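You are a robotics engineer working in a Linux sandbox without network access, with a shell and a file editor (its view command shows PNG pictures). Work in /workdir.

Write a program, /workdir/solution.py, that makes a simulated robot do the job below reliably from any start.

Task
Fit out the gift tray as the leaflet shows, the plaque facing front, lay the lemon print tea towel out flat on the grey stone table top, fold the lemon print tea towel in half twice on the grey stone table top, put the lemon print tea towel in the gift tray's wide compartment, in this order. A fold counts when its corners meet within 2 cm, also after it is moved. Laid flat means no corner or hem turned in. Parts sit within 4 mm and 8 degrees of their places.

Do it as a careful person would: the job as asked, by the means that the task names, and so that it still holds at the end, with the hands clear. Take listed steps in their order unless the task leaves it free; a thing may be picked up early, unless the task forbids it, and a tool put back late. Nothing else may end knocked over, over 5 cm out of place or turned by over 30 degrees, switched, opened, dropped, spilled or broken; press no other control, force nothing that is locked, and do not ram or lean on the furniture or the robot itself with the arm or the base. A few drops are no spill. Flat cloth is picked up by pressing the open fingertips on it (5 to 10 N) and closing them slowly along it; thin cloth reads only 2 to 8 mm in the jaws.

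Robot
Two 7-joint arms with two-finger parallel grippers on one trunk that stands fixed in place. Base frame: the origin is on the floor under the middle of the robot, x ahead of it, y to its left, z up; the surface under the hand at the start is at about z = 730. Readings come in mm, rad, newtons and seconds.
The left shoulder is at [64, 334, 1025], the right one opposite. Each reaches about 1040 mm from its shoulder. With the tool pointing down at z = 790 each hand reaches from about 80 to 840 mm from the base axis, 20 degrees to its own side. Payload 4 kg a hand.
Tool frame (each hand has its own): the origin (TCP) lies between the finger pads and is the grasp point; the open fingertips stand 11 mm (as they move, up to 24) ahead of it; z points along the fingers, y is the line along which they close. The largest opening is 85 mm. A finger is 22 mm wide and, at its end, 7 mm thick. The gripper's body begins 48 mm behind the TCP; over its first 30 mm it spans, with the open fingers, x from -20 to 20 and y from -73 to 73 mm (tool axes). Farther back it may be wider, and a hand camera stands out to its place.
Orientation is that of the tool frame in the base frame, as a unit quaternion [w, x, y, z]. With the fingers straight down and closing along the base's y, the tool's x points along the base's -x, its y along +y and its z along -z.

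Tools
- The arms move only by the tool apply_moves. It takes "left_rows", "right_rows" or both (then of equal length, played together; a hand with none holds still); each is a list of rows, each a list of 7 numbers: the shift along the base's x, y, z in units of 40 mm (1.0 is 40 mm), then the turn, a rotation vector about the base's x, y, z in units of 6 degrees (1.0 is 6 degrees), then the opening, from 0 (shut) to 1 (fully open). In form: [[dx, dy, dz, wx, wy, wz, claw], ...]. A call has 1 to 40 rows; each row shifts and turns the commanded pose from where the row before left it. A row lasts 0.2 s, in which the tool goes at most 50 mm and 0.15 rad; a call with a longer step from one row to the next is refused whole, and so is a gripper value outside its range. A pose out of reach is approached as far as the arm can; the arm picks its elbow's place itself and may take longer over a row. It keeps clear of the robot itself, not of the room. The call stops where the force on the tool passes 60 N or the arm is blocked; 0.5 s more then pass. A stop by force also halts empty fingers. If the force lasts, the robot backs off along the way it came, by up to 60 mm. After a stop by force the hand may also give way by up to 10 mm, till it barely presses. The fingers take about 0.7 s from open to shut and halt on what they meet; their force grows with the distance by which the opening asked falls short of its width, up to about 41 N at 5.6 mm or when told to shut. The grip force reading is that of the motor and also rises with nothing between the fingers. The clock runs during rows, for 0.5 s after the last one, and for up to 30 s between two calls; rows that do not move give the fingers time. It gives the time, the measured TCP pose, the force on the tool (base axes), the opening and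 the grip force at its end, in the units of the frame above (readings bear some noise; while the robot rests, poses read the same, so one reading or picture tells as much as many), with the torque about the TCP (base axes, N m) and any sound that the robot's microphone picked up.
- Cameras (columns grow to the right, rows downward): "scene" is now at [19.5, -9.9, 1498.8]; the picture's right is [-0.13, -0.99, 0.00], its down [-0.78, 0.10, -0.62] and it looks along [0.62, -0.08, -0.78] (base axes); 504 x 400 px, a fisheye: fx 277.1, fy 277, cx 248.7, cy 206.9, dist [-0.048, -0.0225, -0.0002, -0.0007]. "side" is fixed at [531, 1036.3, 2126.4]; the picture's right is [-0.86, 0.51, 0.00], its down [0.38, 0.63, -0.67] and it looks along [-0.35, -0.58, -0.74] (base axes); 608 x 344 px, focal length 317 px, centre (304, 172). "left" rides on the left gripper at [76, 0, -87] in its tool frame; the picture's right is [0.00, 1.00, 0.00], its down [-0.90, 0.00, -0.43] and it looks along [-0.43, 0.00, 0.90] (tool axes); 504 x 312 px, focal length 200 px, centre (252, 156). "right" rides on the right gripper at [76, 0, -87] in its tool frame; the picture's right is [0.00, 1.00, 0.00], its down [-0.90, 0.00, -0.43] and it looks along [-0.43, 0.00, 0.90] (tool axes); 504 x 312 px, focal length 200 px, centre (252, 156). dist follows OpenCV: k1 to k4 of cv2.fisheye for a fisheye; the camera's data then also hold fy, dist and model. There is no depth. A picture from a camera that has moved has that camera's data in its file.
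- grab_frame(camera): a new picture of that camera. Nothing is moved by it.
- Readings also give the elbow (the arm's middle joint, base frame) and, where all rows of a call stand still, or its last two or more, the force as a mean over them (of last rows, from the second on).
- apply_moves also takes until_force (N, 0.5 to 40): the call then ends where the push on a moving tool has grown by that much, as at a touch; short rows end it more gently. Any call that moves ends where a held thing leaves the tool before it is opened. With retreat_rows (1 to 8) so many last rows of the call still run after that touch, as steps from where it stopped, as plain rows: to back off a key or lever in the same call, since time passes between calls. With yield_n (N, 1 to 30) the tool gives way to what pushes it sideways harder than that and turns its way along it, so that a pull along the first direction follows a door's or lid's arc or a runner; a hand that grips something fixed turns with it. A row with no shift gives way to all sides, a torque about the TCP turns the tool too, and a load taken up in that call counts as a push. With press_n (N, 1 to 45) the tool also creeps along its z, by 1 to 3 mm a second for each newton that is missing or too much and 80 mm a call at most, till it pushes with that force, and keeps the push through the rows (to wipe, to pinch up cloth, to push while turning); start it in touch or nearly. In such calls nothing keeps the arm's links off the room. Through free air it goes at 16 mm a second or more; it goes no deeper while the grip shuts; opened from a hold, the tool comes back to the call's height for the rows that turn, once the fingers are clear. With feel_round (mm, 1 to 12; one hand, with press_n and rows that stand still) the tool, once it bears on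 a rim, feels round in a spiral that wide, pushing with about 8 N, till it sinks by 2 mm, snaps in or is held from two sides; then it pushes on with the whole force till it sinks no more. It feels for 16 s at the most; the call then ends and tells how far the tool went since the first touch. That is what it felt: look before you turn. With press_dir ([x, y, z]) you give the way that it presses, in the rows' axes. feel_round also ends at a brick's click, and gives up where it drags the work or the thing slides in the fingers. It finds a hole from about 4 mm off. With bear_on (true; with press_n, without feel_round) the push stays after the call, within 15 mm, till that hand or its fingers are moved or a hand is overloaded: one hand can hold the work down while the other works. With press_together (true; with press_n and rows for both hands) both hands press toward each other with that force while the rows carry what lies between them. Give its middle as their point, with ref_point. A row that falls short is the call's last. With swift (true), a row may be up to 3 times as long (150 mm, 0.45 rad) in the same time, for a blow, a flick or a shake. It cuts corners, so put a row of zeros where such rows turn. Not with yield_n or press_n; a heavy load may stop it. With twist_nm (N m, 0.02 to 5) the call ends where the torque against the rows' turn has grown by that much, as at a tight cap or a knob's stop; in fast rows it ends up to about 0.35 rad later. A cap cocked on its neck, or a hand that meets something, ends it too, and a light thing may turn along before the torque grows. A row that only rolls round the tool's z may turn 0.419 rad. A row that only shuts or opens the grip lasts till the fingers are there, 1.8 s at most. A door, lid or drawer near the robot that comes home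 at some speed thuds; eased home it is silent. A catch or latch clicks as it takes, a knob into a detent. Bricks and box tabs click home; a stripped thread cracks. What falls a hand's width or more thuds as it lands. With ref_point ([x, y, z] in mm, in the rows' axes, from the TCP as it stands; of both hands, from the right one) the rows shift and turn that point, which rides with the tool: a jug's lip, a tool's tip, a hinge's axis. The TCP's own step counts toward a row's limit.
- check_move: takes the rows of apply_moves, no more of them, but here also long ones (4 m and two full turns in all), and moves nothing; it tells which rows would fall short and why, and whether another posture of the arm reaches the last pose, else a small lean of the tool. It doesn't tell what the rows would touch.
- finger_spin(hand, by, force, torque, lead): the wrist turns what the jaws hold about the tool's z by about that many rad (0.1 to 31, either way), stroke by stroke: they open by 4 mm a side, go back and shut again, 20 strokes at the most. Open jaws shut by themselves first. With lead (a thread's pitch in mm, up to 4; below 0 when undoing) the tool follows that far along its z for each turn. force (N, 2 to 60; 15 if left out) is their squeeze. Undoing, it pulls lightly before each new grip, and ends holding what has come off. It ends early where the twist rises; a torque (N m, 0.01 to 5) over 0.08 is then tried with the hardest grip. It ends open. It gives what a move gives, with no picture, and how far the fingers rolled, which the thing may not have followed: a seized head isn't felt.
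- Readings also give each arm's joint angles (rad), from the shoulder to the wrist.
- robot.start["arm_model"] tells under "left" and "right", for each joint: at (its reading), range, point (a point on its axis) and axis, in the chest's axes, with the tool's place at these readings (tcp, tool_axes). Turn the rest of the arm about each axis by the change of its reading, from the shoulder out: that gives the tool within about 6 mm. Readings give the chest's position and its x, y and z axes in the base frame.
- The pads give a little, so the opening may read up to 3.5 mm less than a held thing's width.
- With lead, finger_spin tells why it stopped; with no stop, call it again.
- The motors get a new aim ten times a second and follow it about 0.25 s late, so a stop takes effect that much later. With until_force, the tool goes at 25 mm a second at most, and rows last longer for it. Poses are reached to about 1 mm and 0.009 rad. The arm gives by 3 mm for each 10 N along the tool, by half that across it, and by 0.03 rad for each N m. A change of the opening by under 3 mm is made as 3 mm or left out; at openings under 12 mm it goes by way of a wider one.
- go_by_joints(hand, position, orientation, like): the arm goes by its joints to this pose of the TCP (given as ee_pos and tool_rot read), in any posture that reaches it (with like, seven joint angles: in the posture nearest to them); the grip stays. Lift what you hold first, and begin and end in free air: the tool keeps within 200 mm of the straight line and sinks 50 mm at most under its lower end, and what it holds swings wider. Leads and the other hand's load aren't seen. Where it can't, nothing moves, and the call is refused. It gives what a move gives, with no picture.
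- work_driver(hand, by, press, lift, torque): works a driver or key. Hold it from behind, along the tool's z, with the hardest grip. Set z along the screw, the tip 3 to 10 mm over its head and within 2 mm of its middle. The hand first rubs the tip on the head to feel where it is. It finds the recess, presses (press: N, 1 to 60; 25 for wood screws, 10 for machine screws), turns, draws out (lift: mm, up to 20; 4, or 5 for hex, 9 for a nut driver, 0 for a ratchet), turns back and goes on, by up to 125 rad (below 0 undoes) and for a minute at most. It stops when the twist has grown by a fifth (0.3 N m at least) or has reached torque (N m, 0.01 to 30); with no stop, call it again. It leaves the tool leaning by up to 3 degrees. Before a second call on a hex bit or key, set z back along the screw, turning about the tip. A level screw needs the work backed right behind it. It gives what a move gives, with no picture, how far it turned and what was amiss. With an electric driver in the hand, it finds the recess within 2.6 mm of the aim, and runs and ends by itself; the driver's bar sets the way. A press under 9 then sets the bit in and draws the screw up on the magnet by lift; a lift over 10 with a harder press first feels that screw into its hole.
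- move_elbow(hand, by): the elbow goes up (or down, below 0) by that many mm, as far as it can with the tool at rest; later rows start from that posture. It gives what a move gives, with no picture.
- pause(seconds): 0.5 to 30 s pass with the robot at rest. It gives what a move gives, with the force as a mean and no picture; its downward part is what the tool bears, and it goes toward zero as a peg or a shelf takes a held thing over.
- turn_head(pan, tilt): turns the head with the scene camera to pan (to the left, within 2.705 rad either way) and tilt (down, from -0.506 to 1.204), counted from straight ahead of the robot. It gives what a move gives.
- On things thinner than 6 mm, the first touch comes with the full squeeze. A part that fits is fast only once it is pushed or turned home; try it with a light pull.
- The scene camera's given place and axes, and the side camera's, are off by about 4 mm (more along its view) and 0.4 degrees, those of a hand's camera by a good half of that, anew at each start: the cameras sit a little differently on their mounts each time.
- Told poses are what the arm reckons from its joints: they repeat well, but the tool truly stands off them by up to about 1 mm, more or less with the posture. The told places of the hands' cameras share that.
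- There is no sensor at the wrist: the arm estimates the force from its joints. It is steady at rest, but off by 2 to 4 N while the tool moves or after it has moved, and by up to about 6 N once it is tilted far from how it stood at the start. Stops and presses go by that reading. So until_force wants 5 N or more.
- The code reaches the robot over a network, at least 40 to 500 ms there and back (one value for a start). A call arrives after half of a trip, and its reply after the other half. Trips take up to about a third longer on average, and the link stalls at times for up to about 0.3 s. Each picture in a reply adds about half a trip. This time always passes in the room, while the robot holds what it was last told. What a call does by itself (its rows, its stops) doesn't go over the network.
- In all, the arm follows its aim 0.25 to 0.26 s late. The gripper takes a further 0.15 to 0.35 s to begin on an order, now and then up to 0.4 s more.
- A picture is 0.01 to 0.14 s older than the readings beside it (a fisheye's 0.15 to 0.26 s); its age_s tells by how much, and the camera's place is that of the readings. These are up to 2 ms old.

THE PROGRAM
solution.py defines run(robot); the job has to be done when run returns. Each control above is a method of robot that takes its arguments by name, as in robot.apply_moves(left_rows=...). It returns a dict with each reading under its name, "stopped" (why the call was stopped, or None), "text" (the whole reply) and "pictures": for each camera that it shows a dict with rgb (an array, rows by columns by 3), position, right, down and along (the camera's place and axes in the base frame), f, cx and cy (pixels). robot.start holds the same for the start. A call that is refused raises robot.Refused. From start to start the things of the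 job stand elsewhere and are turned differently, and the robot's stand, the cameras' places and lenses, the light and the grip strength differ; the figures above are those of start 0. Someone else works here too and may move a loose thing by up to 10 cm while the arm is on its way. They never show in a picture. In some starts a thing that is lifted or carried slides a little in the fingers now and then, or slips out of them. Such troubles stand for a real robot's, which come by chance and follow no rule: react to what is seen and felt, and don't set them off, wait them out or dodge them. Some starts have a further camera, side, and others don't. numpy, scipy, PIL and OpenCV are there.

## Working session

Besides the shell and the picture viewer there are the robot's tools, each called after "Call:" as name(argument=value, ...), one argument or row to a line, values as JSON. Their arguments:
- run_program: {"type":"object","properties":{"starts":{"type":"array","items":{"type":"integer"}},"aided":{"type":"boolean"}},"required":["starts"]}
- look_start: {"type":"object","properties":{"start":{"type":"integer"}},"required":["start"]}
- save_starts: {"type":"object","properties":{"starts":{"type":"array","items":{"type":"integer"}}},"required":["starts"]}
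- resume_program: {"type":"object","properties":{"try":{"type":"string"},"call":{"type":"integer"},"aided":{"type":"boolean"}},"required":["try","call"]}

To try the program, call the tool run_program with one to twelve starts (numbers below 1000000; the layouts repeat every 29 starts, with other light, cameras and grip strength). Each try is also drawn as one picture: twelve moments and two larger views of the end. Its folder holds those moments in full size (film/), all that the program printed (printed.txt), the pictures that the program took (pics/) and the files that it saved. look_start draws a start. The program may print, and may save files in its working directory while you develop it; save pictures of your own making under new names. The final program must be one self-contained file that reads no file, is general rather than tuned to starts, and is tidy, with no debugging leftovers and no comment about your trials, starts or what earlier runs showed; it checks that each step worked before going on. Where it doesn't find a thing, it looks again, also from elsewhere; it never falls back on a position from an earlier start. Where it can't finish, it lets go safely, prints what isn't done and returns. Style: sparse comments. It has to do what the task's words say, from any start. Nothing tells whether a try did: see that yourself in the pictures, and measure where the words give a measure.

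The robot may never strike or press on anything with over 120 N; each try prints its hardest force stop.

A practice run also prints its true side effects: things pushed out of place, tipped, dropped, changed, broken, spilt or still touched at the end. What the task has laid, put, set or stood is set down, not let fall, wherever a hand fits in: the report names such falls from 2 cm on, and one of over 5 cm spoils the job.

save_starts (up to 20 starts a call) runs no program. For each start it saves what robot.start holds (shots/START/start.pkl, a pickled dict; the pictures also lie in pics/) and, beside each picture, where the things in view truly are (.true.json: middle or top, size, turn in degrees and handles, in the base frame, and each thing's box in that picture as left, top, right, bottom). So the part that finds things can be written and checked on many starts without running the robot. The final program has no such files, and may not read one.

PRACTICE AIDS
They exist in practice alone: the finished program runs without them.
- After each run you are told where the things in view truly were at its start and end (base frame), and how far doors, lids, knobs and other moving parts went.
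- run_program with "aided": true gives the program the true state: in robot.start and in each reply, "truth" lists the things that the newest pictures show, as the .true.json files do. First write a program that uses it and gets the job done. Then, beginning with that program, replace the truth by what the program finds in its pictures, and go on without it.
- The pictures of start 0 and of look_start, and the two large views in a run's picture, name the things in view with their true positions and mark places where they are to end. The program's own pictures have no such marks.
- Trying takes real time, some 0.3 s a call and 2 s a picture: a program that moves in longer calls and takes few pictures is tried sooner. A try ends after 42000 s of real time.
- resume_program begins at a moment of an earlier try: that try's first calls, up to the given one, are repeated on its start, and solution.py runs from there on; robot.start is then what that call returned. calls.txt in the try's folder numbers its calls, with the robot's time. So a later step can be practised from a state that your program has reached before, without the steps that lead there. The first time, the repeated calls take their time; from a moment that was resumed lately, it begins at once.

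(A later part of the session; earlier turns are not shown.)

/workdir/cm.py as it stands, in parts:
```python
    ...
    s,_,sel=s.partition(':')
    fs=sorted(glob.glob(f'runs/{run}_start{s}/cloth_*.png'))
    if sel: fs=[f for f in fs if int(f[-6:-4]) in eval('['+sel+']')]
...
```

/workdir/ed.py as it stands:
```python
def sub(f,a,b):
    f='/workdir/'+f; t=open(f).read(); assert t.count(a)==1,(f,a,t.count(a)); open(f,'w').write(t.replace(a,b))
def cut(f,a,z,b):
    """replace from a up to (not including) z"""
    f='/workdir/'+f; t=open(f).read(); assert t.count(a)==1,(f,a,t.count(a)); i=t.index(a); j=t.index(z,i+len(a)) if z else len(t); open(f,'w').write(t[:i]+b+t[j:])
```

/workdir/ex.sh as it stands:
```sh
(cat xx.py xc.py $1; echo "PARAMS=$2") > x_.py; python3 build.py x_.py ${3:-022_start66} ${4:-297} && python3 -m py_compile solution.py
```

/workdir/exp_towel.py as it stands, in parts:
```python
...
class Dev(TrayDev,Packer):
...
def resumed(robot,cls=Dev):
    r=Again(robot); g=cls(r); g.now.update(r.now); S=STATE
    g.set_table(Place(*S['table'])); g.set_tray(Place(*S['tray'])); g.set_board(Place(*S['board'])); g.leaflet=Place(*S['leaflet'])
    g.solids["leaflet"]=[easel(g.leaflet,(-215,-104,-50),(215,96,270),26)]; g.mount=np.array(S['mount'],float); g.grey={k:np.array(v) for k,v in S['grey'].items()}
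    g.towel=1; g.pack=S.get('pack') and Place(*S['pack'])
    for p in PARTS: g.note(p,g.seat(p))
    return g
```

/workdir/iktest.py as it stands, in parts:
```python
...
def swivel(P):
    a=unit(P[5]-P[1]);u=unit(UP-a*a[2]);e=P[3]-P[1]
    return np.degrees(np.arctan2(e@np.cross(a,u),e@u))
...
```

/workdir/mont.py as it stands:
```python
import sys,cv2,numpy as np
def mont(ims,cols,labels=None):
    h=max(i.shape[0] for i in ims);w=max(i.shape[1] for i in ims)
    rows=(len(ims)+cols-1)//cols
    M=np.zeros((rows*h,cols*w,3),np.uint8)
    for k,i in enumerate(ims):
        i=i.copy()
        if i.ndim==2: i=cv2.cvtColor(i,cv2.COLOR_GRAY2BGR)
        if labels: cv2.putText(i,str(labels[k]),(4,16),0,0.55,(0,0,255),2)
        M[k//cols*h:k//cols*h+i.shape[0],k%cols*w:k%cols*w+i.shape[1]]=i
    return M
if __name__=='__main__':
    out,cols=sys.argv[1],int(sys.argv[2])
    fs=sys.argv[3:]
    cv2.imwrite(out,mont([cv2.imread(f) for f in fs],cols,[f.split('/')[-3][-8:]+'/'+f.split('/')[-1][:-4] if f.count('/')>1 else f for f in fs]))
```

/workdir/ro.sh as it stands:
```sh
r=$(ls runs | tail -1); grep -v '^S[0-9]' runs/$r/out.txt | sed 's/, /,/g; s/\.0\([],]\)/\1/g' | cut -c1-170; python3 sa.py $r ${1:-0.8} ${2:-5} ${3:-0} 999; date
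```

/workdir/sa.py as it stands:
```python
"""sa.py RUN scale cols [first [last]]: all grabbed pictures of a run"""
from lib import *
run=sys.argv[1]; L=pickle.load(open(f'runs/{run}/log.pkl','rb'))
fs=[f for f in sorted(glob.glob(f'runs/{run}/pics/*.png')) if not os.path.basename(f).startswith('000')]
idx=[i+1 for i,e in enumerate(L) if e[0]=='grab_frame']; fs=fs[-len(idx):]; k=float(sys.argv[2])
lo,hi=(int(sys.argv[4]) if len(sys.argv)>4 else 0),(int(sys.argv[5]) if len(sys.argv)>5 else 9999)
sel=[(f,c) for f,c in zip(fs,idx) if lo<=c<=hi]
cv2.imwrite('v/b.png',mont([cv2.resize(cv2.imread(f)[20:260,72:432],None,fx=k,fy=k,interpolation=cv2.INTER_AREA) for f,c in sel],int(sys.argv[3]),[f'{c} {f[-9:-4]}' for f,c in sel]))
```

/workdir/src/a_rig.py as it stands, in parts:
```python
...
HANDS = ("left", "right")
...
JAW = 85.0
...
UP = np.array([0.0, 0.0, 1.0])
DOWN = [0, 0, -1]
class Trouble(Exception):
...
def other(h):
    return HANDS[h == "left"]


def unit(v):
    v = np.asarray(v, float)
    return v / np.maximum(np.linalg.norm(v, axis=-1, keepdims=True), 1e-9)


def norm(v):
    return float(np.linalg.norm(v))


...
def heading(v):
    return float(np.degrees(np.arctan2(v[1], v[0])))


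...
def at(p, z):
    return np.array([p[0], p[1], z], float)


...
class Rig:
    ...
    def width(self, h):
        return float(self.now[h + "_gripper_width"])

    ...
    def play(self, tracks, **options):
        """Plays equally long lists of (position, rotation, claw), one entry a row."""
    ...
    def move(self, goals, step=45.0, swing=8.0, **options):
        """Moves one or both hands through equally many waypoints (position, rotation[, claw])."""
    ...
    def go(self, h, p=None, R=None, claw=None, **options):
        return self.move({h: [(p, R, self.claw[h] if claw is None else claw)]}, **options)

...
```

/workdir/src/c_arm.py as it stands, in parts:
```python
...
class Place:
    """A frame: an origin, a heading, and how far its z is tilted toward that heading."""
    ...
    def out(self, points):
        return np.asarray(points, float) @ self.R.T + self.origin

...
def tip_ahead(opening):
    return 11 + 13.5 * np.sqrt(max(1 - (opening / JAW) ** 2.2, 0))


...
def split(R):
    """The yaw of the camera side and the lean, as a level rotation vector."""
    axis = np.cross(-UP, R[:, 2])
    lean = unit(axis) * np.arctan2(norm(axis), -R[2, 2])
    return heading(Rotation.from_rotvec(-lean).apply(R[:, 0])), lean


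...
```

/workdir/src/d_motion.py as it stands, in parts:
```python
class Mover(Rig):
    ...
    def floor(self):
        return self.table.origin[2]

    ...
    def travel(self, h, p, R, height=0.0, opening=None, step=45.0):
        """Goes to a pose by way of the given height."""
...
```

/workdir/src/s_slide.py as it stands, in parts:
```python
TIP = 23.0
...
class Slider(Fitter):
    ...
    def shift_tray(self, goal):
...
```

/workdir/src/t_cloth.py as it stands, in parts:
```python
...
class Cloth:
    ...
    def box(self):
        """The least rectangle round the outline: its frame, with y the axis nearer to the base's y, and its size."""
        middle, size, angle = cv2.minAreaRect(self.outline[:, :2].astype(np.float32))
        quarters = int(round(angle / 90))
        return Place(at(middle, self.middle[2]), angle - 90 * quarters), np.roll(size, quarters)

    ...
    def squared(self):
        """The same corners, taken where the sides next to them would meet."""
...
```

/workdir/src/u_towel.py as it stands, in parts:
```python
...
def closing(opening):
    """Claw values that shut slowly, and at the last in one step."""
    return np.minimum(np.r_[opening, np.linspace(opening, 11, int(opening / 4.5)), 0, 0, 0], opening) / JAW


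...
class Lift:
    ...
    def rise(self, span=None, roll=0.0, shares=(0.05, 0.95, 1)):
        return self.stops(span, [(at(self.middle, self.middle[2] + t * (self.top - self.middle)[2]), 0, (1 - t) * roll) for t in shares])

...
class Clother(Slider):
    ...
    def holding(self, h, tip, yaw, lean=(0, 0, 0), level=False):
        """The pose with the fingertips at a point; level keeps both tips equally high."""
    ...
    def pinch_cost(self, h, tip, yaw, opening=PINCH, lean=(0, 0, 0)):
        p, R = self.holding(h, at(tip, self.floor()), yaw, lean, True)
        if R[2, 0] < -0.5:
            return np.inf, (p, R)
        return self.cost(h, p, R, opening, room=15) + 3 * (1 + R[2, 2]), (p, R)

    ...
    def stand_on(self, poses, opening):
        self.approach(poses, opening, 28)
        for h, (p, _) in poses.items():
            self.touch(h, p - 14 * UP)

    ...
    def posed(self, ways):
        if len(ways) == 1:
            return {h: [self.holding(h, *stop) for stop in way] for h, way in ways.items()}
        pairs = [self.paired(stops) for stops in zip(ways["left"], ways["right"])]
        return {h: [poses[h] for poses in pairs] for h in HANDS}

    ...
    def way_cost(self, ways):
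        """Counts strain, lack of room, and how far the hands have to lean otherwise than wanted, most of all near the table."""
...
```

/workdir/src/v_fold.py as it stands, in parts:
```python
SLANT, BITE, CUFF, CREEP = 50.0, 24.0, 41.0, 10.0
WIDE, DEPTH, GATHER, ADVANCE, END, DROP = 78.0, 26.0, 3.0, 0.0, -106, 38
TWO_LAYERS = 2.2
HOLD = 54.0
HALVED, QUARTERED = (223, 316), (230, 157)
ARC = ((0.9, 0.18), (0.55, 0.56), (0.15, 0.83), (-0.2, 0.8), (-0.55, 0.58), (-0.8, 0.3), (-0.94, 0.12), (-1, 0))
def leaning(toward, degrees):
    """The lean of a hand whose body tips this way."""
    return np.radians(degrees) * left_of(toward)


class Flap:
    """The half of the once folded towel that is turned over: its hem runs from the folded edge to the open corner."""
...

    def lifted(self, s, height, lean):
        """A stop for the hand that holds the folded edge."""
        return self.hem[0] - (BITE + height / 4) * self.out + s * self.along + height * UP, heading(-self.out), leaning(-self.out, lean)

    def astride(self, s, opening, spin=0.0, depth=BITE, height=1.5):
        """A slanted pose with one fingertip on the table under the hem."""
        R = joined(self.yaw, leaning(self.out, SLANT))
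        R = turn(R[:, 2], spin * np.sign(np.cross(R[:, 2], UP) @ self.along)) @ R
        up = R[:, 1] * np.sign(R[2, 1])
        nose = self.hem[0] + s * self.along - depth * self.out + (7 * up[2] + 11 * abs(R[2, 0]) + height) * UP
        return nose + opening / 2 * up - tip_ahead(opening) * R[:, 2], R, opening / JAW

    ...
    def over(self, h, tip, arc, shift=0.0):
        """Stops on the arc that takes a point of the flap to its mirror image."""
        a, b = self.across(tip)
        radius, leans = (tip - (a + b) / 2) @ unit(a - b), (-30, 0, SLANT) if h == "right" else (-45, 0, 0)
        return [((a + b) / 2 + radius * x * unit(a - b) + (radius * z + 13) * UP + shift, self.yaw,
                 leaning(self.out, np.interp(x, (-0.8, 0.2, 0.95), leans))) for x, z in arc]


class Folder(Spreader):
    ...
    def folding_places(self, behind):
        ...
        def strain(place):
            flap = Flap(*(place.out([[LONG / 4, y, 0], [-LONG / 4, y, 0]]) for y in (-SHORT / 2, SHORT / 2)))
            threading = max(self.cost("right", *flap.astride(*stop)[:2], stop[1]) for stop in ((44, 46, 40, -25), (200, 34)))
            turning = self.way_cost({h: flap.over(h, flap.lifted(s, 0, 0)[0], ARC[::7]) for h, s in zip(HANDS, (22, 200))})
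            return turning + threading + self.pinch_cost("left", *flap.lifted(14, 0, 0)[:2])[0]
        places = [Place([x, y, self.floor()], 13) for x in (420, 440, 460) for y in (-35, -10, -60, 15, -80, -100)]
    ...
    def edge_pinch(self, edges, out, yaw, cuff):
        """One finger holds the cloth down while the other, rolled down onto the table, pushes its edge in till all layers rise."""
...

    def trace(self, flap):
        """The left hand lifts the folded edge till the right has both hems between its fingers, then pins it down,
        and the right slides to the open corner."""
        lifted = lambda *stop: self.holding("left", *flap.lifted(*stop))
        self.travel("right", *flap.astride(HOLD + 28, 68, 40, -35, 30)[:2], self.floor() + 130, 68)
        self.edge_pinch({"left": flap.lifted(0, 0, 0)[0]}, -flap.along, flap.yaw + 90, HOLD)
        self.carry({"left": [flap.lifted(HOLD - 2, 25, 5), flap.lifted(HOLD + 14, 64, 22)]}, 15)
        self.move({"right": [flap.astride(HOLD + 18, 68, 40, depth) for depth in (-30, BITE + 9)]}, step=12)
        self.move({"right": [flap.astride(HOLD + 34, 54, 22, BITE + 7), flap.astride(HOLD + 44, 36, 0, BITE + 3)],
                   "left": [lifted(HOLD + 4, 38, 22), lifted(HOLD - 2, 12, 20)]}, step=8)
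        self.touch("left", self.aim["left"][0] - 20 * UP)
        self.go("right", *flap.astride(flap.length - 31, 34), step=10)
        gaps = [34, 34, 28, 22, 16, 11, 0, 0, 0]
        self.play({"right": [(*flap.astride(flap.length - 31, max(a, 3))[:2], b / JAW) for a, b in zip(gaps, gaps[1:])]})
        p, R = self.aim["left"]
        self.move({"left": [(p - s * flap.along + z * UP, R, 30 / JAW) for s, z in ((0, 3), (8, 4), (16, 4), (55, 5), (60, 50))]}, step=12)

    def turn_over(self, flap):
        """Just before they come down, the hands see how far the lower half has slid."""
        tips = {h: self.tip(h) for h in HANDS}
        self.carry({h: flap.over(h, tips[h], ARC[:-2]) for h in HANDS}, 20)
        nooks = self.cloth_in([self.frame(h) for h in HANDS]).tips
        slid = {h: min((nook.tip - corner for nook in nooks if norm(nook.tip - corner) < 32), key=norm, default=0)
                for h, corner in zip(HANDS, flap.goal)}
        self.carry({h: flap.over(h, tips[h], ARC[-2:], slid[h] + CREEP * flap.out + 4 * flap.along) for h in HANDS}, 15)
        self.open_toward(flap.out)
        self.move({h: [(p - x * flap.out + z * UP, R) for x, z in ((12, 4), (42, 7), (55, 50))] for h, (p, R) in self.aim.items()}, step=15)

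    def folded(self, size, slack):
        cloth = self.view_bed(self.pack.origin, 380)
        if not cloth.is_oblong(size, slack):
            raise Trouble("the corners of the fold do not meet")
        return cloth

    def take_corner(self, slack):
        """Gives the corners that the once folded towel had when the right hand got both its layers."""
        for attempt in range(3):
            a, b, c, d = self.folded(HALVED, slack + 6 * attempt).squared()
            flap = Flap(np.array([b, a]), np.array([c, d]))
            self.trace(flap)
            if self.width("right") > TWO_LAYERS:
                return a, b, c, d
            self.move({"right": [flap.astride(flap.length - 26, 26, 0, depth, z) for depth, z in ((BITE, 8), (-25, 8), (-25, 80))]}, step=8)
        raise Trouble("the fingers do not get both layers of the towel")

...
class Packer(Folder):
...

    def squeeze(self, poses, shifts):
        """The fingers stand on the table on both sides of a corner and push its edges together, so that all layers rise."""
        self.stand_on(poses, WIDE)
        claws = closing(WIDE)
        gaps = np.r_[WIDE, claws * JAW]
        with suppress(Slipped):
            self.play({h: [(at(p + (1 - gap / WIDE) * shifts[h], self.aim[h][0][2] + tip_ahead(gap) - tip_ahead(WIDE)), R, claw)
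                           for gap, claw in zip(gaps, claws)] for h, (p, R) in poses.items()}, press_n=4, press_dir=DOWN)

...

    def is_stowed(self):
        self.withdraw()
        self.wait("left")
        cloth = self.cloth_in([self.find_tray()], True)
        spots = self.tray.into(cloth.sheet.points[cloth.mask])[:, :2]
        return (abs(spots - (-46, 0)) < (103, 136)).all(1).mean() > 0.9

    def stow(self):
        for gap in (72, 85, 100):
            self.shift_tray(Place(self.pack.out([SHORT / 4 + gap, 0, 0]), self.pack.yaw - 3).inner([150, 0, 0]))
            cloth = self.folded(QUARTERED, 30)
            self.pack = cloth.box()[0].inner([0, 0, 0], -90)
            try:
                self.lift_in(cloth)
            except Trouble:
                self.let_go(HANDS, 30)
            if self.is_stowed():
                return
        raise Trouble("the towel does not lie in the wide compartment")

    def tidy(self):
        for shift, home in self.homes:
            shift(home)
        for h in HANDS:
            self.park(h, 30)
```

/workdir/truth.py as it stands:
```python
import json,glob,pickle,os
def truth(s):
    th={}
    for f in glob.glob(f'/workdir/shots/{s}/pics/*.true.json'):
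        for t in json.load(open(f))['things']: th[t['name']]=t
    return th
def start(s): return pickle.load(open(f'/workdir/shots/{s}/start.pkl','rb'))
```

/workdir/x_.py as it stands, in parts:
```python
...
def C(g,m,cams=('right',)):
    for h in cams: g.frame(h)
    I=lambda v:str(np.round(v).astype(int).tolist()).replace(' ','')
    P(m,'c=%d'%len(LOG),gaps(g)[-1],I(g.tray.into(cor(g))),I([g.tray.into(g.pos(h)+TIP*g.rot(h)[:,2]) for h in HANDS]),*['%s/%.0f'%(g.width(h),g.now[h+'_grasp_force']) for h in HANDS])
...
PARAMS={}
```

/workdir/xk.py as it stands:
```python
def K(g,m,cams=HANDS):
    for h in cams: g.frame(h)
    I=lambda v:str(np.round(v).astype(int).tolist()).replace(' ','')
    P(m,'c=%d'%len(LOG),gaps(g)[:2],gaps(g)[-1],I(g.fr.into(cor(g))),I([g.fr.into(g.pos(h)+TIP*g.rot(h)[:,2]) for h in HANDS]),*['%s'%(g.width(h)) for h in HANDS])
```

```bash
cd /workdir; python3 - <<'E'
from ed import *
f='src/v_fold.py'
cut(f,'    def lifted(self, s, height, lean):','    def astride(','')
cut(f,'    def trace(self, flap):','    def turn_over(self','''    def stand_by(self, flap, h):
        self.travel(h, *flap.astride(75, 68, 40, -40, 30)[:2], self.floor() + 130, 68)

    def trace(self, flap, h, s, reach):
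        """The other hand lifts the folded corner that it holds till this one has all hems between its fingers.
        Then it pins the corner down, and this hand slides along the hems and grips the open corner."""
        helper = other(h)
        tip, yaw = at(self.tip(helper), self.floor()), self.yaw(helper)
        lifted = [(tip + ahead * flap.along - z * (DEEPEST - reach) / 60 * flap.out + z * UP, yaw, leaning(-flap.out, lean))
                  for ahead, z, lean in ((1, 25, 5), (17, 64, 22), (7, 38, 22), (1, 12, 20))]
        self.carry({helper: lifted[:2]}, 15)
        self.move({h: [flap.astride(s, 68, 40, depth) for depth in (-30, reach)]}, step=12)
        self.move({h: [flap.astride(s + 16, 54, 22, reach - 2), flap.astride(s + 26, 36, 0, reach - 6)],
                   **self.posed({helper: lifted[2:]})}, step=8)
        self.touch(helper, self.aim[helper][0] - 20 * UP)
        self.go(h, *flap.astride(flap.length - 31, 34), step=10)
        gaps = [34, 34, 28, 22, 16, 11, 0, 0, 0]
        self.play({h: [(*flap.astride(flap.length - 31, max(a, 3))[:2], b / JAW) for a, b in zip(gaps, gaps[1:])]})

    def brush_off(self, h, way):
        """Opens a hand and topples the ridge that it held this way."""
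        p, R = self.aim[h]
        self.move({h: [(p + s * way + z * UP, R, 30 / JAW) for s, z in ((0, 3), (8, 4), (16, 4), (55, 5), (60, 50))]}, step=12)

    def slip_off(self, flap, h):
        self.move({h: [flap.astride(flap.length - 31, 26, 0, depth, z) for depth, z in ((BITE, 8), (-25, 8), (-25, 80))]}, step=8)

''')
sub(f,'''            self.trace(flap)
''','''            self.stand_by(flap, "right")
            self.edge_pinch({"left": b - BITE * flap.out}, -flap.along, flap.yaw + 90, HOLD)
            self.trace(flap, "right", HOLD + 18, BITE + 9)
            self.brush_off("left", -flap.along)
''')
cut(f,'            self.move({"right": [flap.astride(flap.length - 26, 26','        raise Trouble("the fingers do not get both','            self.slip_off(flap, "right")\n')
sub(f,'self.pinch_cost("left", *flap.lifted(14, 0, 0)[:2])[0]','self.pinch_cost("left", flap.hem[0] - BITE * flap.out, flap.yaw + 90)[0]')
sub(f,'flap.over(h, flap.lifted(s, 0, 0)[0], ARC[::7])','flap.over(h, flap.hem[0] - BITE * flap.out + s * flap.along, ARC[::7])')
sub(f,'((44, 46, 40, -25), (200, 34))','((70, 68, 40, -35), (200, 34))')
sub(f,'HOLD = 54.0','HOLD, DEEPEST = 54.0, 48.0')
cut(f,'    def squeeze(self, poses, shifts):','    def is_stowed(','''    def swivel(self, cloth):
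        """Turns the folded towel under the fingertips till the left hand gets at its hems."""
        middle = cloth.box()[0]
        goal = Place(at([max(middle.origin[0], 465), middle.origin[1]], self.floor()), -17)
        (p, R), (q, S) = (self.holding("right", at(place.origin, self.floor() - TIP + tip_ahead(JAW)), place.yaw + 90, level=True)
                          for place in (middle, goal))
        self.stand_on({"right": (p, R)}, JAW)
        self.move({"right": [(self.aim["right"][0] + q - p, S)]}, step=8, swing=3, press_n=5, press_dir=DOWN)
        self.go("right", self.aim["right"][0] + 60 * UP)
        self.pack = goal

    def squeeze(self, h, spot, yaw):
        """The fingers stand on the table on both sides of a corner and push its edges together, so that all layers rise."""
        p, R = self.pinch_cost(h, spot, yaw, WIDE)[1]
        self.stand_on({h: (p, R)}, WIDE)
        claws = np.repeat(closing(WIDE), 2)[1:-3]
        with suppress(Slipped):
            self.play({h: [(at(p, self.aim[h][0][2] + tip_ahead(gap) - tip_ahead(WIDE)), R, claw)
                           for gap, claw in zip(np.r_[WIDE, WIDE, claws * JAW], claws)]}, press_n=6, press_dir=DOWN)

    def take_pack(self):
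        for attempt in range(3):
            a, b, c, d = self.folded(QUARTERED, 30).squared()
            flap = Flap(np.array([c, d]), np.array([b, a]))
            inward = unit(flap.along - flap.out)
            self.stand_by(flap, "left")
            self.squeeze("right", c + DEPTH * inward, heading(-inward))
            self.trace(flap, "left", 52, DEEPEST)
            if self.width("left") > 3.3:
                return flap
            self.let_go(["right"], 50, 50)
            self.slip_off(flap, "left")
        raise Trouble("the fingers do not get all layers of the folded towel")

    def serving(self, tray, span, path):
        """Stops for both hands, which hold the hems of the folded towel, at (x, z) of a tray."""
        return {"left": [(tray.out([x, 5 - span / 2, z]), tray.yaw + 90, leaning(-tray.R[:, 0], 40)) for x, z in path],
                "right": [(tray.out([x, 5 + span / 2, z]), tray.yaw + 135, np.zeros(3)) for x, z in path]}

    def lift_in(self, flap):
        tips = {h: self.tip(h) for h in HANDS}
        span = norm((tips["left"] - tips["right"])[:2])
        ways = self.serving(self.tray, span, DRAPE)
        self.carry({h: [(tips[h] - x * flap.out + z * UP, self.yaw(h), leaning(flap.out, lean * (h == "left")))
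                        for x, z, lean in ((4, 30, SLANT), (55, 140, 40), (110, 205, 40))] + ways[h][:2] for h in HANDS}, 22)
        self.carry({h: way[2:] for h, way in ways.items()}, 15)
        (p, R), (q, S) = self.aim["left"], self.aim["right"]
        up = R[:, 1] * np.sign(R[2, 1])
        self.play({"left": [(p + t * up - back * R[:, 2], R, 26 / JAW) for t, back in ((0.1, 0), (7, 0), (11, 0), (11, 12), (11, 24), (11, 36), (11, 50))]})
        self.let_go(HANDS, 44)

''')
cut(f,'    def stow(self):','    def tidy(','''    def stow(self):
        self.swivel(self.folded(QUARTERED, 30))
        if self.way_cost(self.serving(self.tray, 175, DRAPE)) > 0.85:
            self.shift_tray(Place([480, -370, self.floor()], -90))
        self.lift_in(self.take_pack())
        if not self.is_stowed():
            raise Trouble("the towel does not lie in the wide compartment")

''')
sub(f,'WIDE, DEPTH, GATHER, ADVANCE, END, DROP = 78.0, 26.0, 3.0, 0.0, -106, 38','WIDE, DEPTH = 78.0, 26.0\nDRAPE = ((-70, 215), (0, 210), (14, 178), (2, 135), (-62, 60), (-100, 30))')
E
cat > x24.py <<'E'
class Y(X):
    def squeeze(s,*a): s.fr=s.pack; K(s,'before',()); super().squeeze(*a); K(s,'shut',('left',))
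    def touch(s,h,p,*a):
        r=super().touch(h,p,*a)
        if s.width(h)<10: K(s,'pin',('left',))
        return r
    def trace(s,*a): Dev.trace(s,*a); K(s,'traced',('left',))
    def carry(s,w,*a): Dev.carry(s,w,*a); (K if len(w)==1 else C)(s,'carried',('left',))
    def let_go(s,*a): C(s,'off',('left',)); super().let_go(*a)
@guarded
def run(robot):
    globals().update(PARAMS)
    g=resumed(robot,Y); g.stow(); C(g,'end',())
E
cat xk.py x24.py > x25.py; ./ex.sh x25.py "{}" 067_start66 43
```

```text
(no output)
```

Call:
resume_program(
  try="067_start66",
  call=354,
  aided=true,
)

```text
start 66: the program ran to its end; ended at 813 s after 39 calls; force stops 0; side effects: none; picture: runs/069_start66/film.png
truly, at the start (base frame, mm): wooden gift tray middle [508.0, -489.0, 748.0], turned -85.0 degrees; tray divider middle [437.0, 225.0, 761.0], turned -87.0 degrees; blue gift cup middle [381.0, 287.0, 764.0], turned -87.0 degrees; yellow gift cup middle [433.0, 340.0, 764.0], turned -87.0 degrees; green gift cup middle [362.0, 355.0, 764.0], turned -169.0 degrees; citrus candle middle [491.0, 320.0, 764.0], turned -92.0 degrees; gift plaque middle [554.0, 319.0, 768.0], turned -87.0 degrees; lemon print tea towel middle [445.0, -79.0, 749.0], its own corners [[531.0, -48.0, 731.0], [384.0, 27.0, 731.0], [411.0, -221.0, 731.0], [568.0, -87.0, 736.0]], 30% lying open; grey stone table top top [663.0, -63.0, 730.0], turned 92.0 degrees; gift tray's wide compartment top [504.0, -444.0, 736.0], turned -85.0 degrees; cup board middle [433.0, 285.0, 740.0], turned -87.0 degrees
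truly, at the end (base frame, mm): wooden gift tray middle [504.0, -493.0, 748.0], turned -85.0 degrees; tray divider middle [508.0, -547.0, 759.0], turned -85.0 degrees; blue gift cup middle [416.0, -602.0, 764.0], turned 128.0 degrees; yellow gift cup middle [473.0, -596.0, 764.0], turned -172.0 degrees; green gift cup middle [531.0, -592.0, 764.0], turned 15.0 degrees; citrus candle middle [589.0, -587.0, 765.0], turned 137.0 degrees; gift plaque middle [628.0, -583.0, 768.0], turned -85.0 degrees; lemon print tea towel middle [500.0, -445.0, 742.0], its own corners [[397.0, -367.0, 740.0], [393.0, -381.0, 745.0], [389.0, -379.0, 737.0], [393.0, -371.0, 739.0]], 26% lying open; grey stone table top top [663.0, -63.0, 730.0], turned 92.0 degrees; gift tray's wide compartment top [500.0, -447.0, 736.0], turned -85.0 degrees
```

```bash
cd /workdir; ./ro.sh 1 4 1
```

```text
FOLD2 True [233,161,225,162] 0.97 [5,5,8,8,10,11]  23.0 c=3
FOLD2 True [232,162,226,162] 0.98 [5,5,8,8,10,11]  23.0 c=10
before c=12 [5,5] 11 [[-110,83,4],[-112,74,10],[-108,76,1],[-112,78,3]] [[17,103,57],[-58,-21,252]] 68.4 85.2
shut c=16 [5,5] 12 [[-99,88,3],[-102,78,9],[-101,79,1],[-101,84,3]] [[17,103,57],[98,67,1]] 68.4 3.6
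carried c=18 [5,6] 13 [[-97,89,3],[-101,78,9],[-102,79,1],[-101,84,3]] [[17,103,57],[80,65,61]] 68.4 3.6
pin c=22 [5,6] 13 [[-86,90,4],[-91,79,10],[-92,82,1],[-90,86,3]] [[36,31,19],[97,66,6]] 36.4 3.6
traced c=25 [2,9] 18 [[-94,75,27],[-98,69,23],[-104,65,16],[-100,70,22]] [[-80,55,10],[96,66,6]] 4.8 3.6
carried c=27 18 [[-21,-99,226],[-14,-103,220],[-12,-108,214],[-18,-104,220]] [[-2,-85,206],[0,92,210]] 4.0/42 3.6/42
carried c=29 19 [[-119,-99,47],[-112,-102,41],[-109,-109,34],[-115,-104,41]] [[-102,-85,26],[-100,92,30]] 4.0/42 3.6/41
off c=31 15 [[-136,-95,10],[-123,-100,15],[-125,-105,7],[-133,-101,10]] [[-125,-88,72],[-100,92,30]] 26.0/0 3.6/42
               ~~~~~~~~~~^^^^^^^^^^^^^^^^^^^^^^^^^^^^^^^^^^^^
  File "solution.py",line 1568,in cloth_mask
    raise Trouble("the towel is not in view")
<run_path>.Trouble: the towel is not in view

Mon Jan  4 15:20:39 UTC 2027
```

View /workdir/v/b.png

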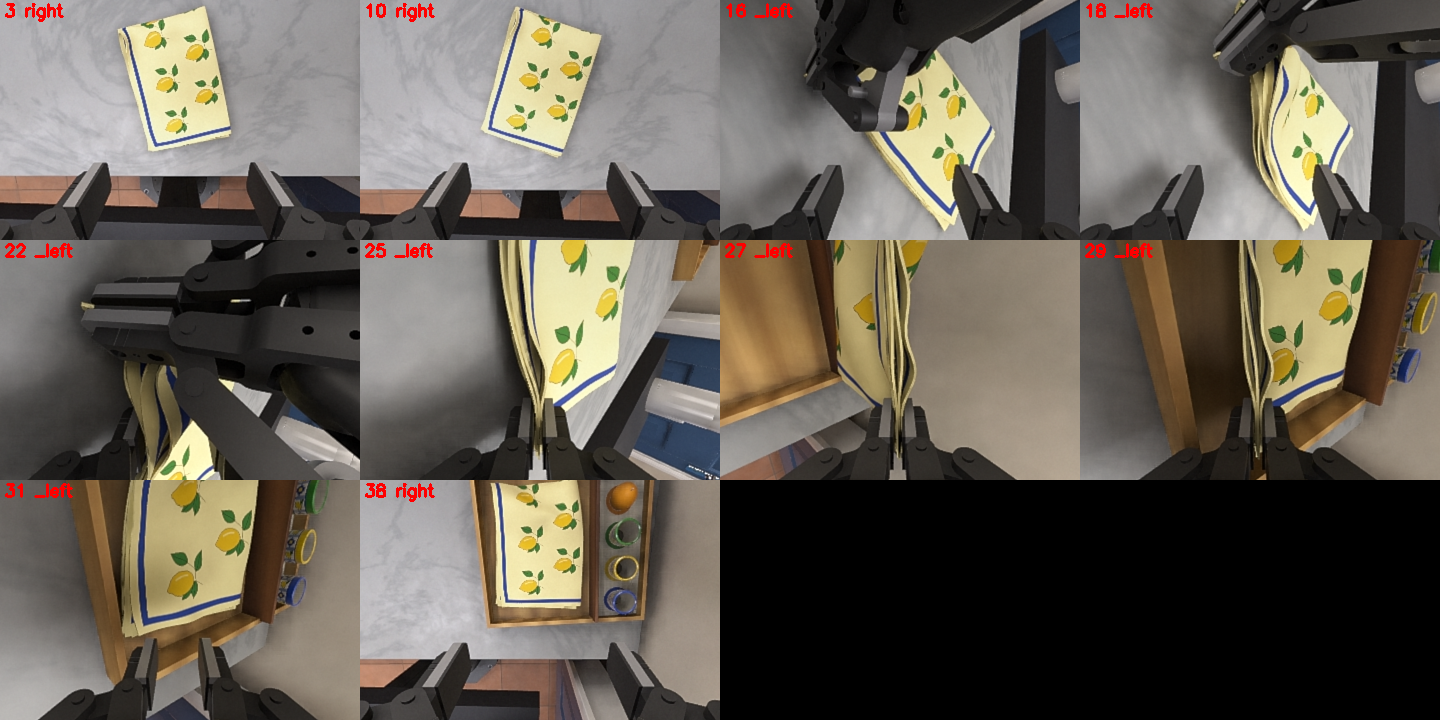

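```bash
cd /workdir; ls runs | cut -c1-3 | uniq -c | awk '$1>3'; cat tw.sh; cat sz.py | head -20
```

```text
      8 006
      4 007
     12 009
     12 010
     12 011
     12 012
     12 014
     12 015
     12 022
     12 023
     12 034
     12 035
# tw.sh RUN [starts]: towel part of the logs, compact
r=$1; shift
for d in $( [ $# -gt 0 ] && for s in $@; do echo runs/${r}_start$s; done || ls -d runs/${r}_start* ); do echo -n "== ${d##*start} "; sed -n '/^TOWEL/,$p' $d/out.txt | sed 's/\[\[.*\]\]//; s/ c=.* r=[0-9]*//; s/ 8[45]\.[0-9] 8[45]\.[0-9]//; s/^\(S[0-9]*\)r a=/\1 /; s/\(hem=[0-9.]*\|n=[0-3]\) 0\.[0-9]*$/\1/; s/ hem=1.00//; s/ cost [-0-9.]*//; s/pinch right/p/; s/ left / /; s/ swing [-0-9]*//; s/\/[0-9]*//g; s/, /,/g' | cut -c1-110 | grep -v '^  !\|^TOWEL\|slid\|stretched\|^  File\|^    [a-z~^ ]' | tr '\n' '|' | sed 's/  */ /g'; echo; done
"""sz.py RUN scale cols call:x0,y0,x1,y1 ...: crops (in the coordinates of sa.py's tiles)"""
from lib import *
run=sys.argv[1]; L=pickle.load(open(f'runs/{run}/log.pkl','rb'))
fs=[f for f in sorted(glob.glob(f'runs/{run}/pics/*.png')) if not os.path.basename(f).startswith('000')]
idx=[i+1 for i,e in enumerate(L) if e[0]=='grab_frame']; fs=fs[-len(idx):]; k=float(sys.argv[2]); ims=[]
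for a in sys.argv[4:]:
    c,b=a.split(':'); x,y=map(int,b.split(',')); x+=72;y+=20
    ims.append(cv2.resize(cv2.imread(fs[idx.index(int(c))])[y-45:y+45,x-55:x+55],None,fx=k,fy=k,interpolation=cv2.INTER_CUBIC))
cv2.imwrite('v/b.png',mont(ims,int(sys.argv[3]),sys.argv[4:]))
```

```bash
cd /workdir; python3 - <<'E'
from lib import *
import re
rows=[]
for d in sorted(glob.glob('runs/035_*')):
    t=open(d+'/out.txt').read(); n=len(re.findall(r'^S\d+r',t.split('SPREAD')[0],re.M))
    fs=sorted(glob.glob(d+'/cloth_*.png'))[:min(n,9)]
    ims=[cv2.resize(cv2.imread(f),(150,147),interpolation=cv2.INTER_AREA) for f in fs]; ims+=[np.zeros((147,150,3),np.uint8)]*(9-len(ims))
    r=np.hstack(ims); cv2.putText(r,d.split('start')[1],(2,14),0,0.5,(0,0,255),2); rows.append(r)
cv2.imwrite('v/b.png',np.vstack(rows))
E
```

```text
(no output)
```

View /workdir/v/b.png

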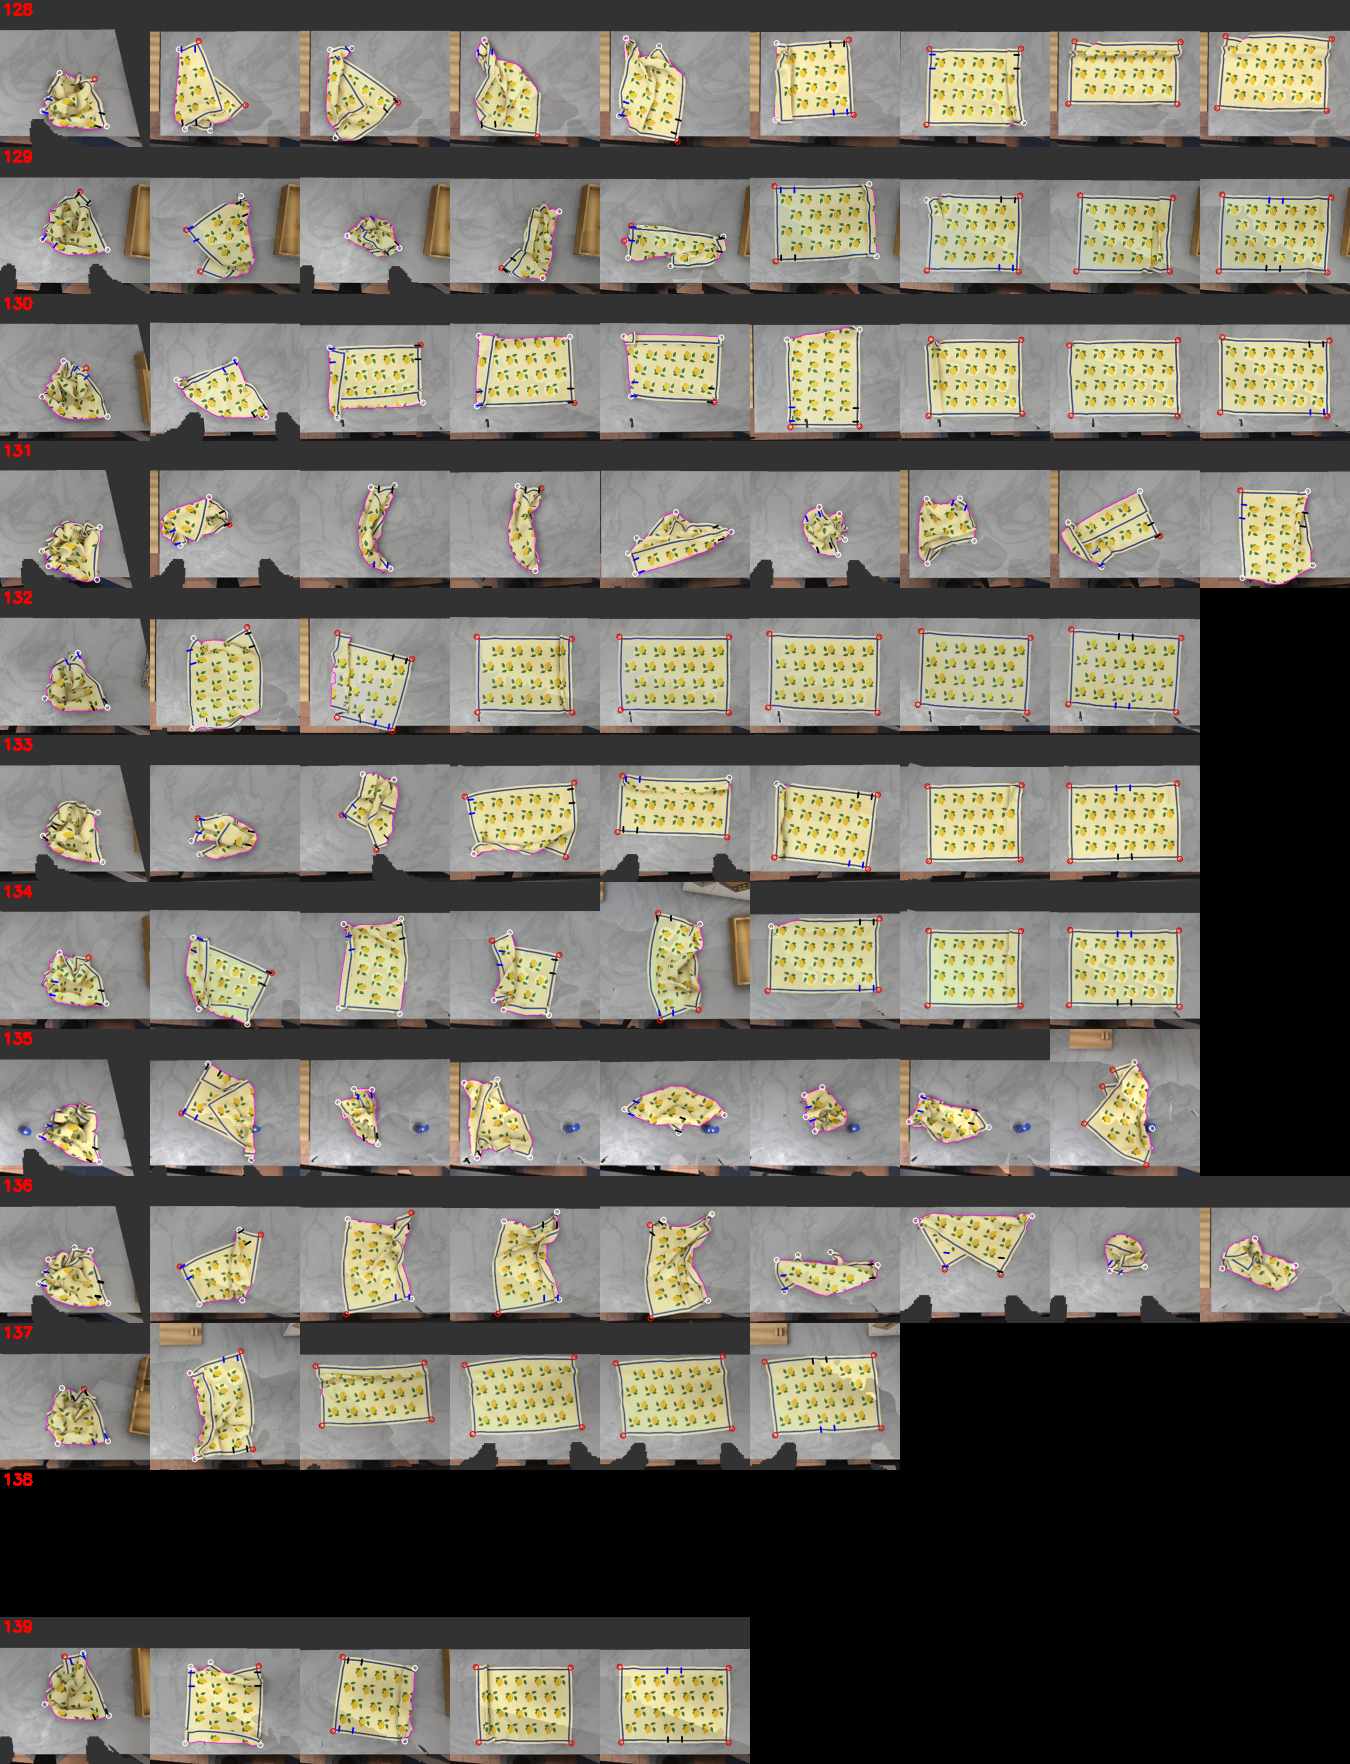

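```bash
cd /workdir; sed -n '/^class Seer/,$p' src/g_scene.py; sed -n '/def advance/,$p' src/i_fitter.py
```

```text
    def advance(self, part):
        """Takes a part to its seat, or to where it can be taken better; tells whether it is seated."""
        carry, final = self.plan(part)
        if carry.hand != FITS:
            self.park(FITS)
        self.pick(carry)
        if not final:
            self.set_down(carry, carry.target.place)
        elif any(self.insert(carry) for attempt in range(2)) or part is not DIVIDER:
            self.release(FITS)
            self.note(part, self.seat(part))
            if not self.is_seated(part):
                raise Trouble(f"the {part.name} does not sit right")
            return True
        else:
            self.set_down(carry, part.resting(self.bench(part, FITS), self.tray.yaw + 37))
        return False

    def clear_hands(self):
        for h in HANDS:
            if h in self.load or self.pos(h)[2] < self.floor() + 90:
                self.release(h)
        if self.arm["left"].azimuth(self.pos("left")) < 50:
            self.park("left", 55)

    def fit(self, part):
        last = None if part in self.places else self.board.origin
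        for attempt in range(10):
            try:
                if last is not None:
                    self.locate(part, last)
                    if self.is_near_seat(part, 6, 20) and (self.is_seated(part) or self.is_near_seat(part, 4, 8)):
                        return
                if self.advance(part):
                    return
                last = None
            except Lost:
                raise
            except Trouble:
                held = [self.pos(h) for h in self.load]
                last = held[0] if held else self.places.get(part, self.board).origin
            self.clear_hands()
        raise Trouble(f"the {part.name} is not in its place")

    def fit_out(self):
        pic = self.survey()
        self.note(DIVIDER, self.board.inner([60, 0, BOARD_TOP + 23]))
        self.note(PLAQUE, self.board.inner([-27.6, 121.5, BOARD_TOP + 30], -90))
        for k, part in enumerate(PARTS):
            self.take_stock(self.find_board() if k else pic, PARTS[k:])
            self.fit(part)
```

```bash
cd /workdir; grep -n "^class\|    def " src/g_scene.py src/h_parts.py src/e_see.py | cut -c1-110; sed -n '/    def tray_in/,/    def board_in/p;/    def gaze/,/^$/p;/    def find_tray/,/^$/p' src/g_scene.py; sed -n '/^class Sheet/,/def glare/p' src/e_see.py
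```

```text
src/g_scene.py:44:class Surveyor(Seer):
src/g_scene.py:47:    def __init__(self, robot):
src/g_scene.py:53:    def frame(self, camera):
src/g_scene.py:57:    def gaze(self, target):
src/g_scene.py:62:    def table_in(self, pics):
src/g_scene.py:70:    def set_table(self, place):
src/g_scene.py:77:    def leaflet_in(self, pics):
src/g_scene.py:85:    def tray_in(self, pic):
src/g_scene.py:101:    def tray_near(self, pic, place):
src/g_scene.py:104:    def tray_by_rim(self, pic):
src/g_scene.py:111:    def board_in(self, pic):
src/g_scene.py:125:    def set_tray(self, place):
src/g_scene.py:132:    def follow_tray(self, pic):
src/g_scene.py:139:    def set_board(self, place):
src/g_scene.py:145:    def overview(self, v, u=220, yaw=0, h="right"):
src/g_scene.py:149:    def find_tray(self):
src/g_scene.py:166:    def find_board(self):
src/g_scene.py:175:    def survey(self):
src/g_scene.py:200:    def calibrate(self, overview):
src/g_scene.py:213:        def misses(x):
src/h_parts.py:39:class Part:
src/h_parts.py:45:    def __init__(self, name, colour, half, pieces, grip, seat, seat_yaw=0, lying=90, sunk=(8
src/h_parts.py:51:    def resting(self, ground, yaw, lying=False):
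src/h_parts.py:54:    def lies_flat(self, place):
src/h_parts.py:57:    def solid(self, place):
src/h_parts.py:62:    def across(self, side):
src/h_parts.py:65:    def likeness(self, pic):
src/h_parts.py:70:    def judge(self, pic, near, tray):
src/h_parts.py:83:        def score(place):
src/h_parts.py:91:class Plaque(Part):
src/h_parts.py:96:    def judge(self, pic, near, tray):
src/h_parts.py:97:        def score(place):
src/h_parts.py:119:class Finder(Surveyor):
src/h_parts.py:122:    def __init__(self, robot):
src/h_parts.py:126:    def note(self, part, place):
src/h_parts.py:129:    def seat(self, part):
src/h_parts.py:132:    def rest(self, part, p, yaw=0.0, lying=False):
src/h_parts.py:144:    def fitted(self, pics, part, place, freedom=None):
src/h_parts.py:155:    def guesses(self, pic, part):
src/h_parts.py:172:    def sightings(self, pic, part):
src/h_parts.py:181:    def take_stock(self, pic, parts):
src/h_parts.py:187:    def peer(self, part, place, eye):
src/h_parts.py:206:    def suspects(self, part, last):
src/h_parts.py:216:    def locate(self, part, last):
src/h_parts.py:227:    def confirmed(self, pic, part, place, within=9.0):
src/h_parts.py:232:    def centred(self, pic, place):
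src/e_see.py:3:class Sheet:
src/e_see.py:6:    def __init__(self, place, low, high, step):
src/e_see.py:11:    def index(self, p):
src/e_see.py:14:    def point(self, index):
src/e_see.py:18:    def sample(self, image, p):
src/e_see.py:23:    def glare(self, colour):
src/e_see.py:26:    def draw(self, pics, height=0.0):
src/e_see.py:105:class Seer(Mover):
src/e_see.py:108:    def __init__(self, robot):
src/e_see.py:112:    def prepared(self, camera, pic):
src/e_see.py:138:    def frame(self, camera):
    def gaze(self, target):
        line = target - self.robot.start["pictures"]["scene"]["position"]
        self.call("turn_head", pan=float(np.radians(heading(line))), tilt=float(min(np.arctan2(-line[2], norm(line[:2])), 1.2)))
        return self.frame("scene")

    def tray_in(self, pic):
        """Looks for the row of coloured rings; a ring with its part in it counts half."""
        middle = on_level(pic, [pic["cx"], 0.75 * pic["cy"]], self.floor())
        sheet = Sheet(Place(middle, 0), (-330, -330), (330, 330), 3)
        colour, seen = sheet.draw([pic], INSERT_TOP)
        radius = 3 * np.hypot(*np.mgrid[-11:12, -11:12])
        ring, around = abs(radius - 19.5) < 3.5, abs(radius - 29) < 3.5
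        maps = [cv2.filter2D(likeness(colour, name, 0.35) * seen, -1, ring / ring.sum() - around / around.sum()) for name in RINGS]
        maps = [np.minimum(m, 0.6) * cv2.filter2D(stone(colour) * seen, -1, around / around.sum()) for m in maps]
        best = (-np.inf,)
        for yaw in range(0, 360, 2):
            shifts = Place([0, 0, 0], yaw).out([at(ring, 0) for ring in RINGS.values()]) / sheet.step
            total = sum(np.roll(m, -np.round(shift[:2]).astype(int), (0, 1)) for m, shift in zip(maps, shifts))
            best = max(best, (total.max(), total.argmax(), yaw))
        return self.tray_near(pic, Place(sheet.point(np.unravel_index(best[1], seen.shape)), best[2]))

    def tray_near(self, pic, place):
        return snapped([(pic, pic["colour"].min(-1))], place, TRAY_EDGES, (7, 5, 4))

    def tray_by_rim(self, pic):
        """Looks for the wooden rim near the tray's last place; this works with the rings covered too."""
        views = [(pic, likeness(pic["colour"], "wood"))]
        guesses = grid_of(np.arange(-126, 127, 7), np.arange(-126, 127, 7), np.arange(-30, 31, 3))
        guess = best_of(contrast(views, self.tray, TRAY_RIM[1::3], 6), guesses)
        return snapped(views, self.tray.inner(at(guess, 0), guess[2]), TRAY_RIM, (10, 8))

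    def board_in(self, pic):
    def find_tray(self):
        first = -380 if self.tray is None else max(self.table.into(self.tray.origin)[1], -380)
        for v, u in ((first, 190), (-300, 300), (0, 220), (380, 220)):
            pic = self.overview(v, u)
            place, _, rings = self.tray_in(pic)
            rim = snapped([(pic, likeness(pic["colour"], "wood"))], place, TRAY_RIM, (8,))[2]
            if rings.mean() > 0.3 and rings.mean() + rim.mean() > 0.8:
                self.set_tray(place)
                return pic
            if self.tray:
                place, _, rim = self.tray_by_rim(pic)
                if rim.mean() > 0.38:
                    self.set_tray(place)
                    self.follow_tray(pic)
                    return pic
        raise Trouble("the tray is not to be seen")

class Sheet:
    """A level grid for pictures drawn from straight above."""

    def __init__(self, place, low, high, step):
        self.place, self.low, self.step = place, np.array(low, float), step
        a, b = np.meshgrid(*(np.arange(low[i], high[i], step) for i in (0, 1)), indexing="ij")
        self.points = place.out(np.stack([a, b, 0 * a], -1))

    def index(self, p):
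        return (self.place.into(p)[..., :2] - self.low) / self.step

    def point(self, index):
        flat = np.asarray(index, float) * self.step + self.low
        return self.place.out(np.concatenate([flat, 0 * flat[..., :1]], -1))

    def sample(self, image, p):
        index = self.index(p)
        values = ndimage.map_coordinates(np.asarray(image, np.float32), index.reshape(-1, 2).T, order=1)
        return values.reshape(index.shape[:-1])

    def glare(self, colour):
```

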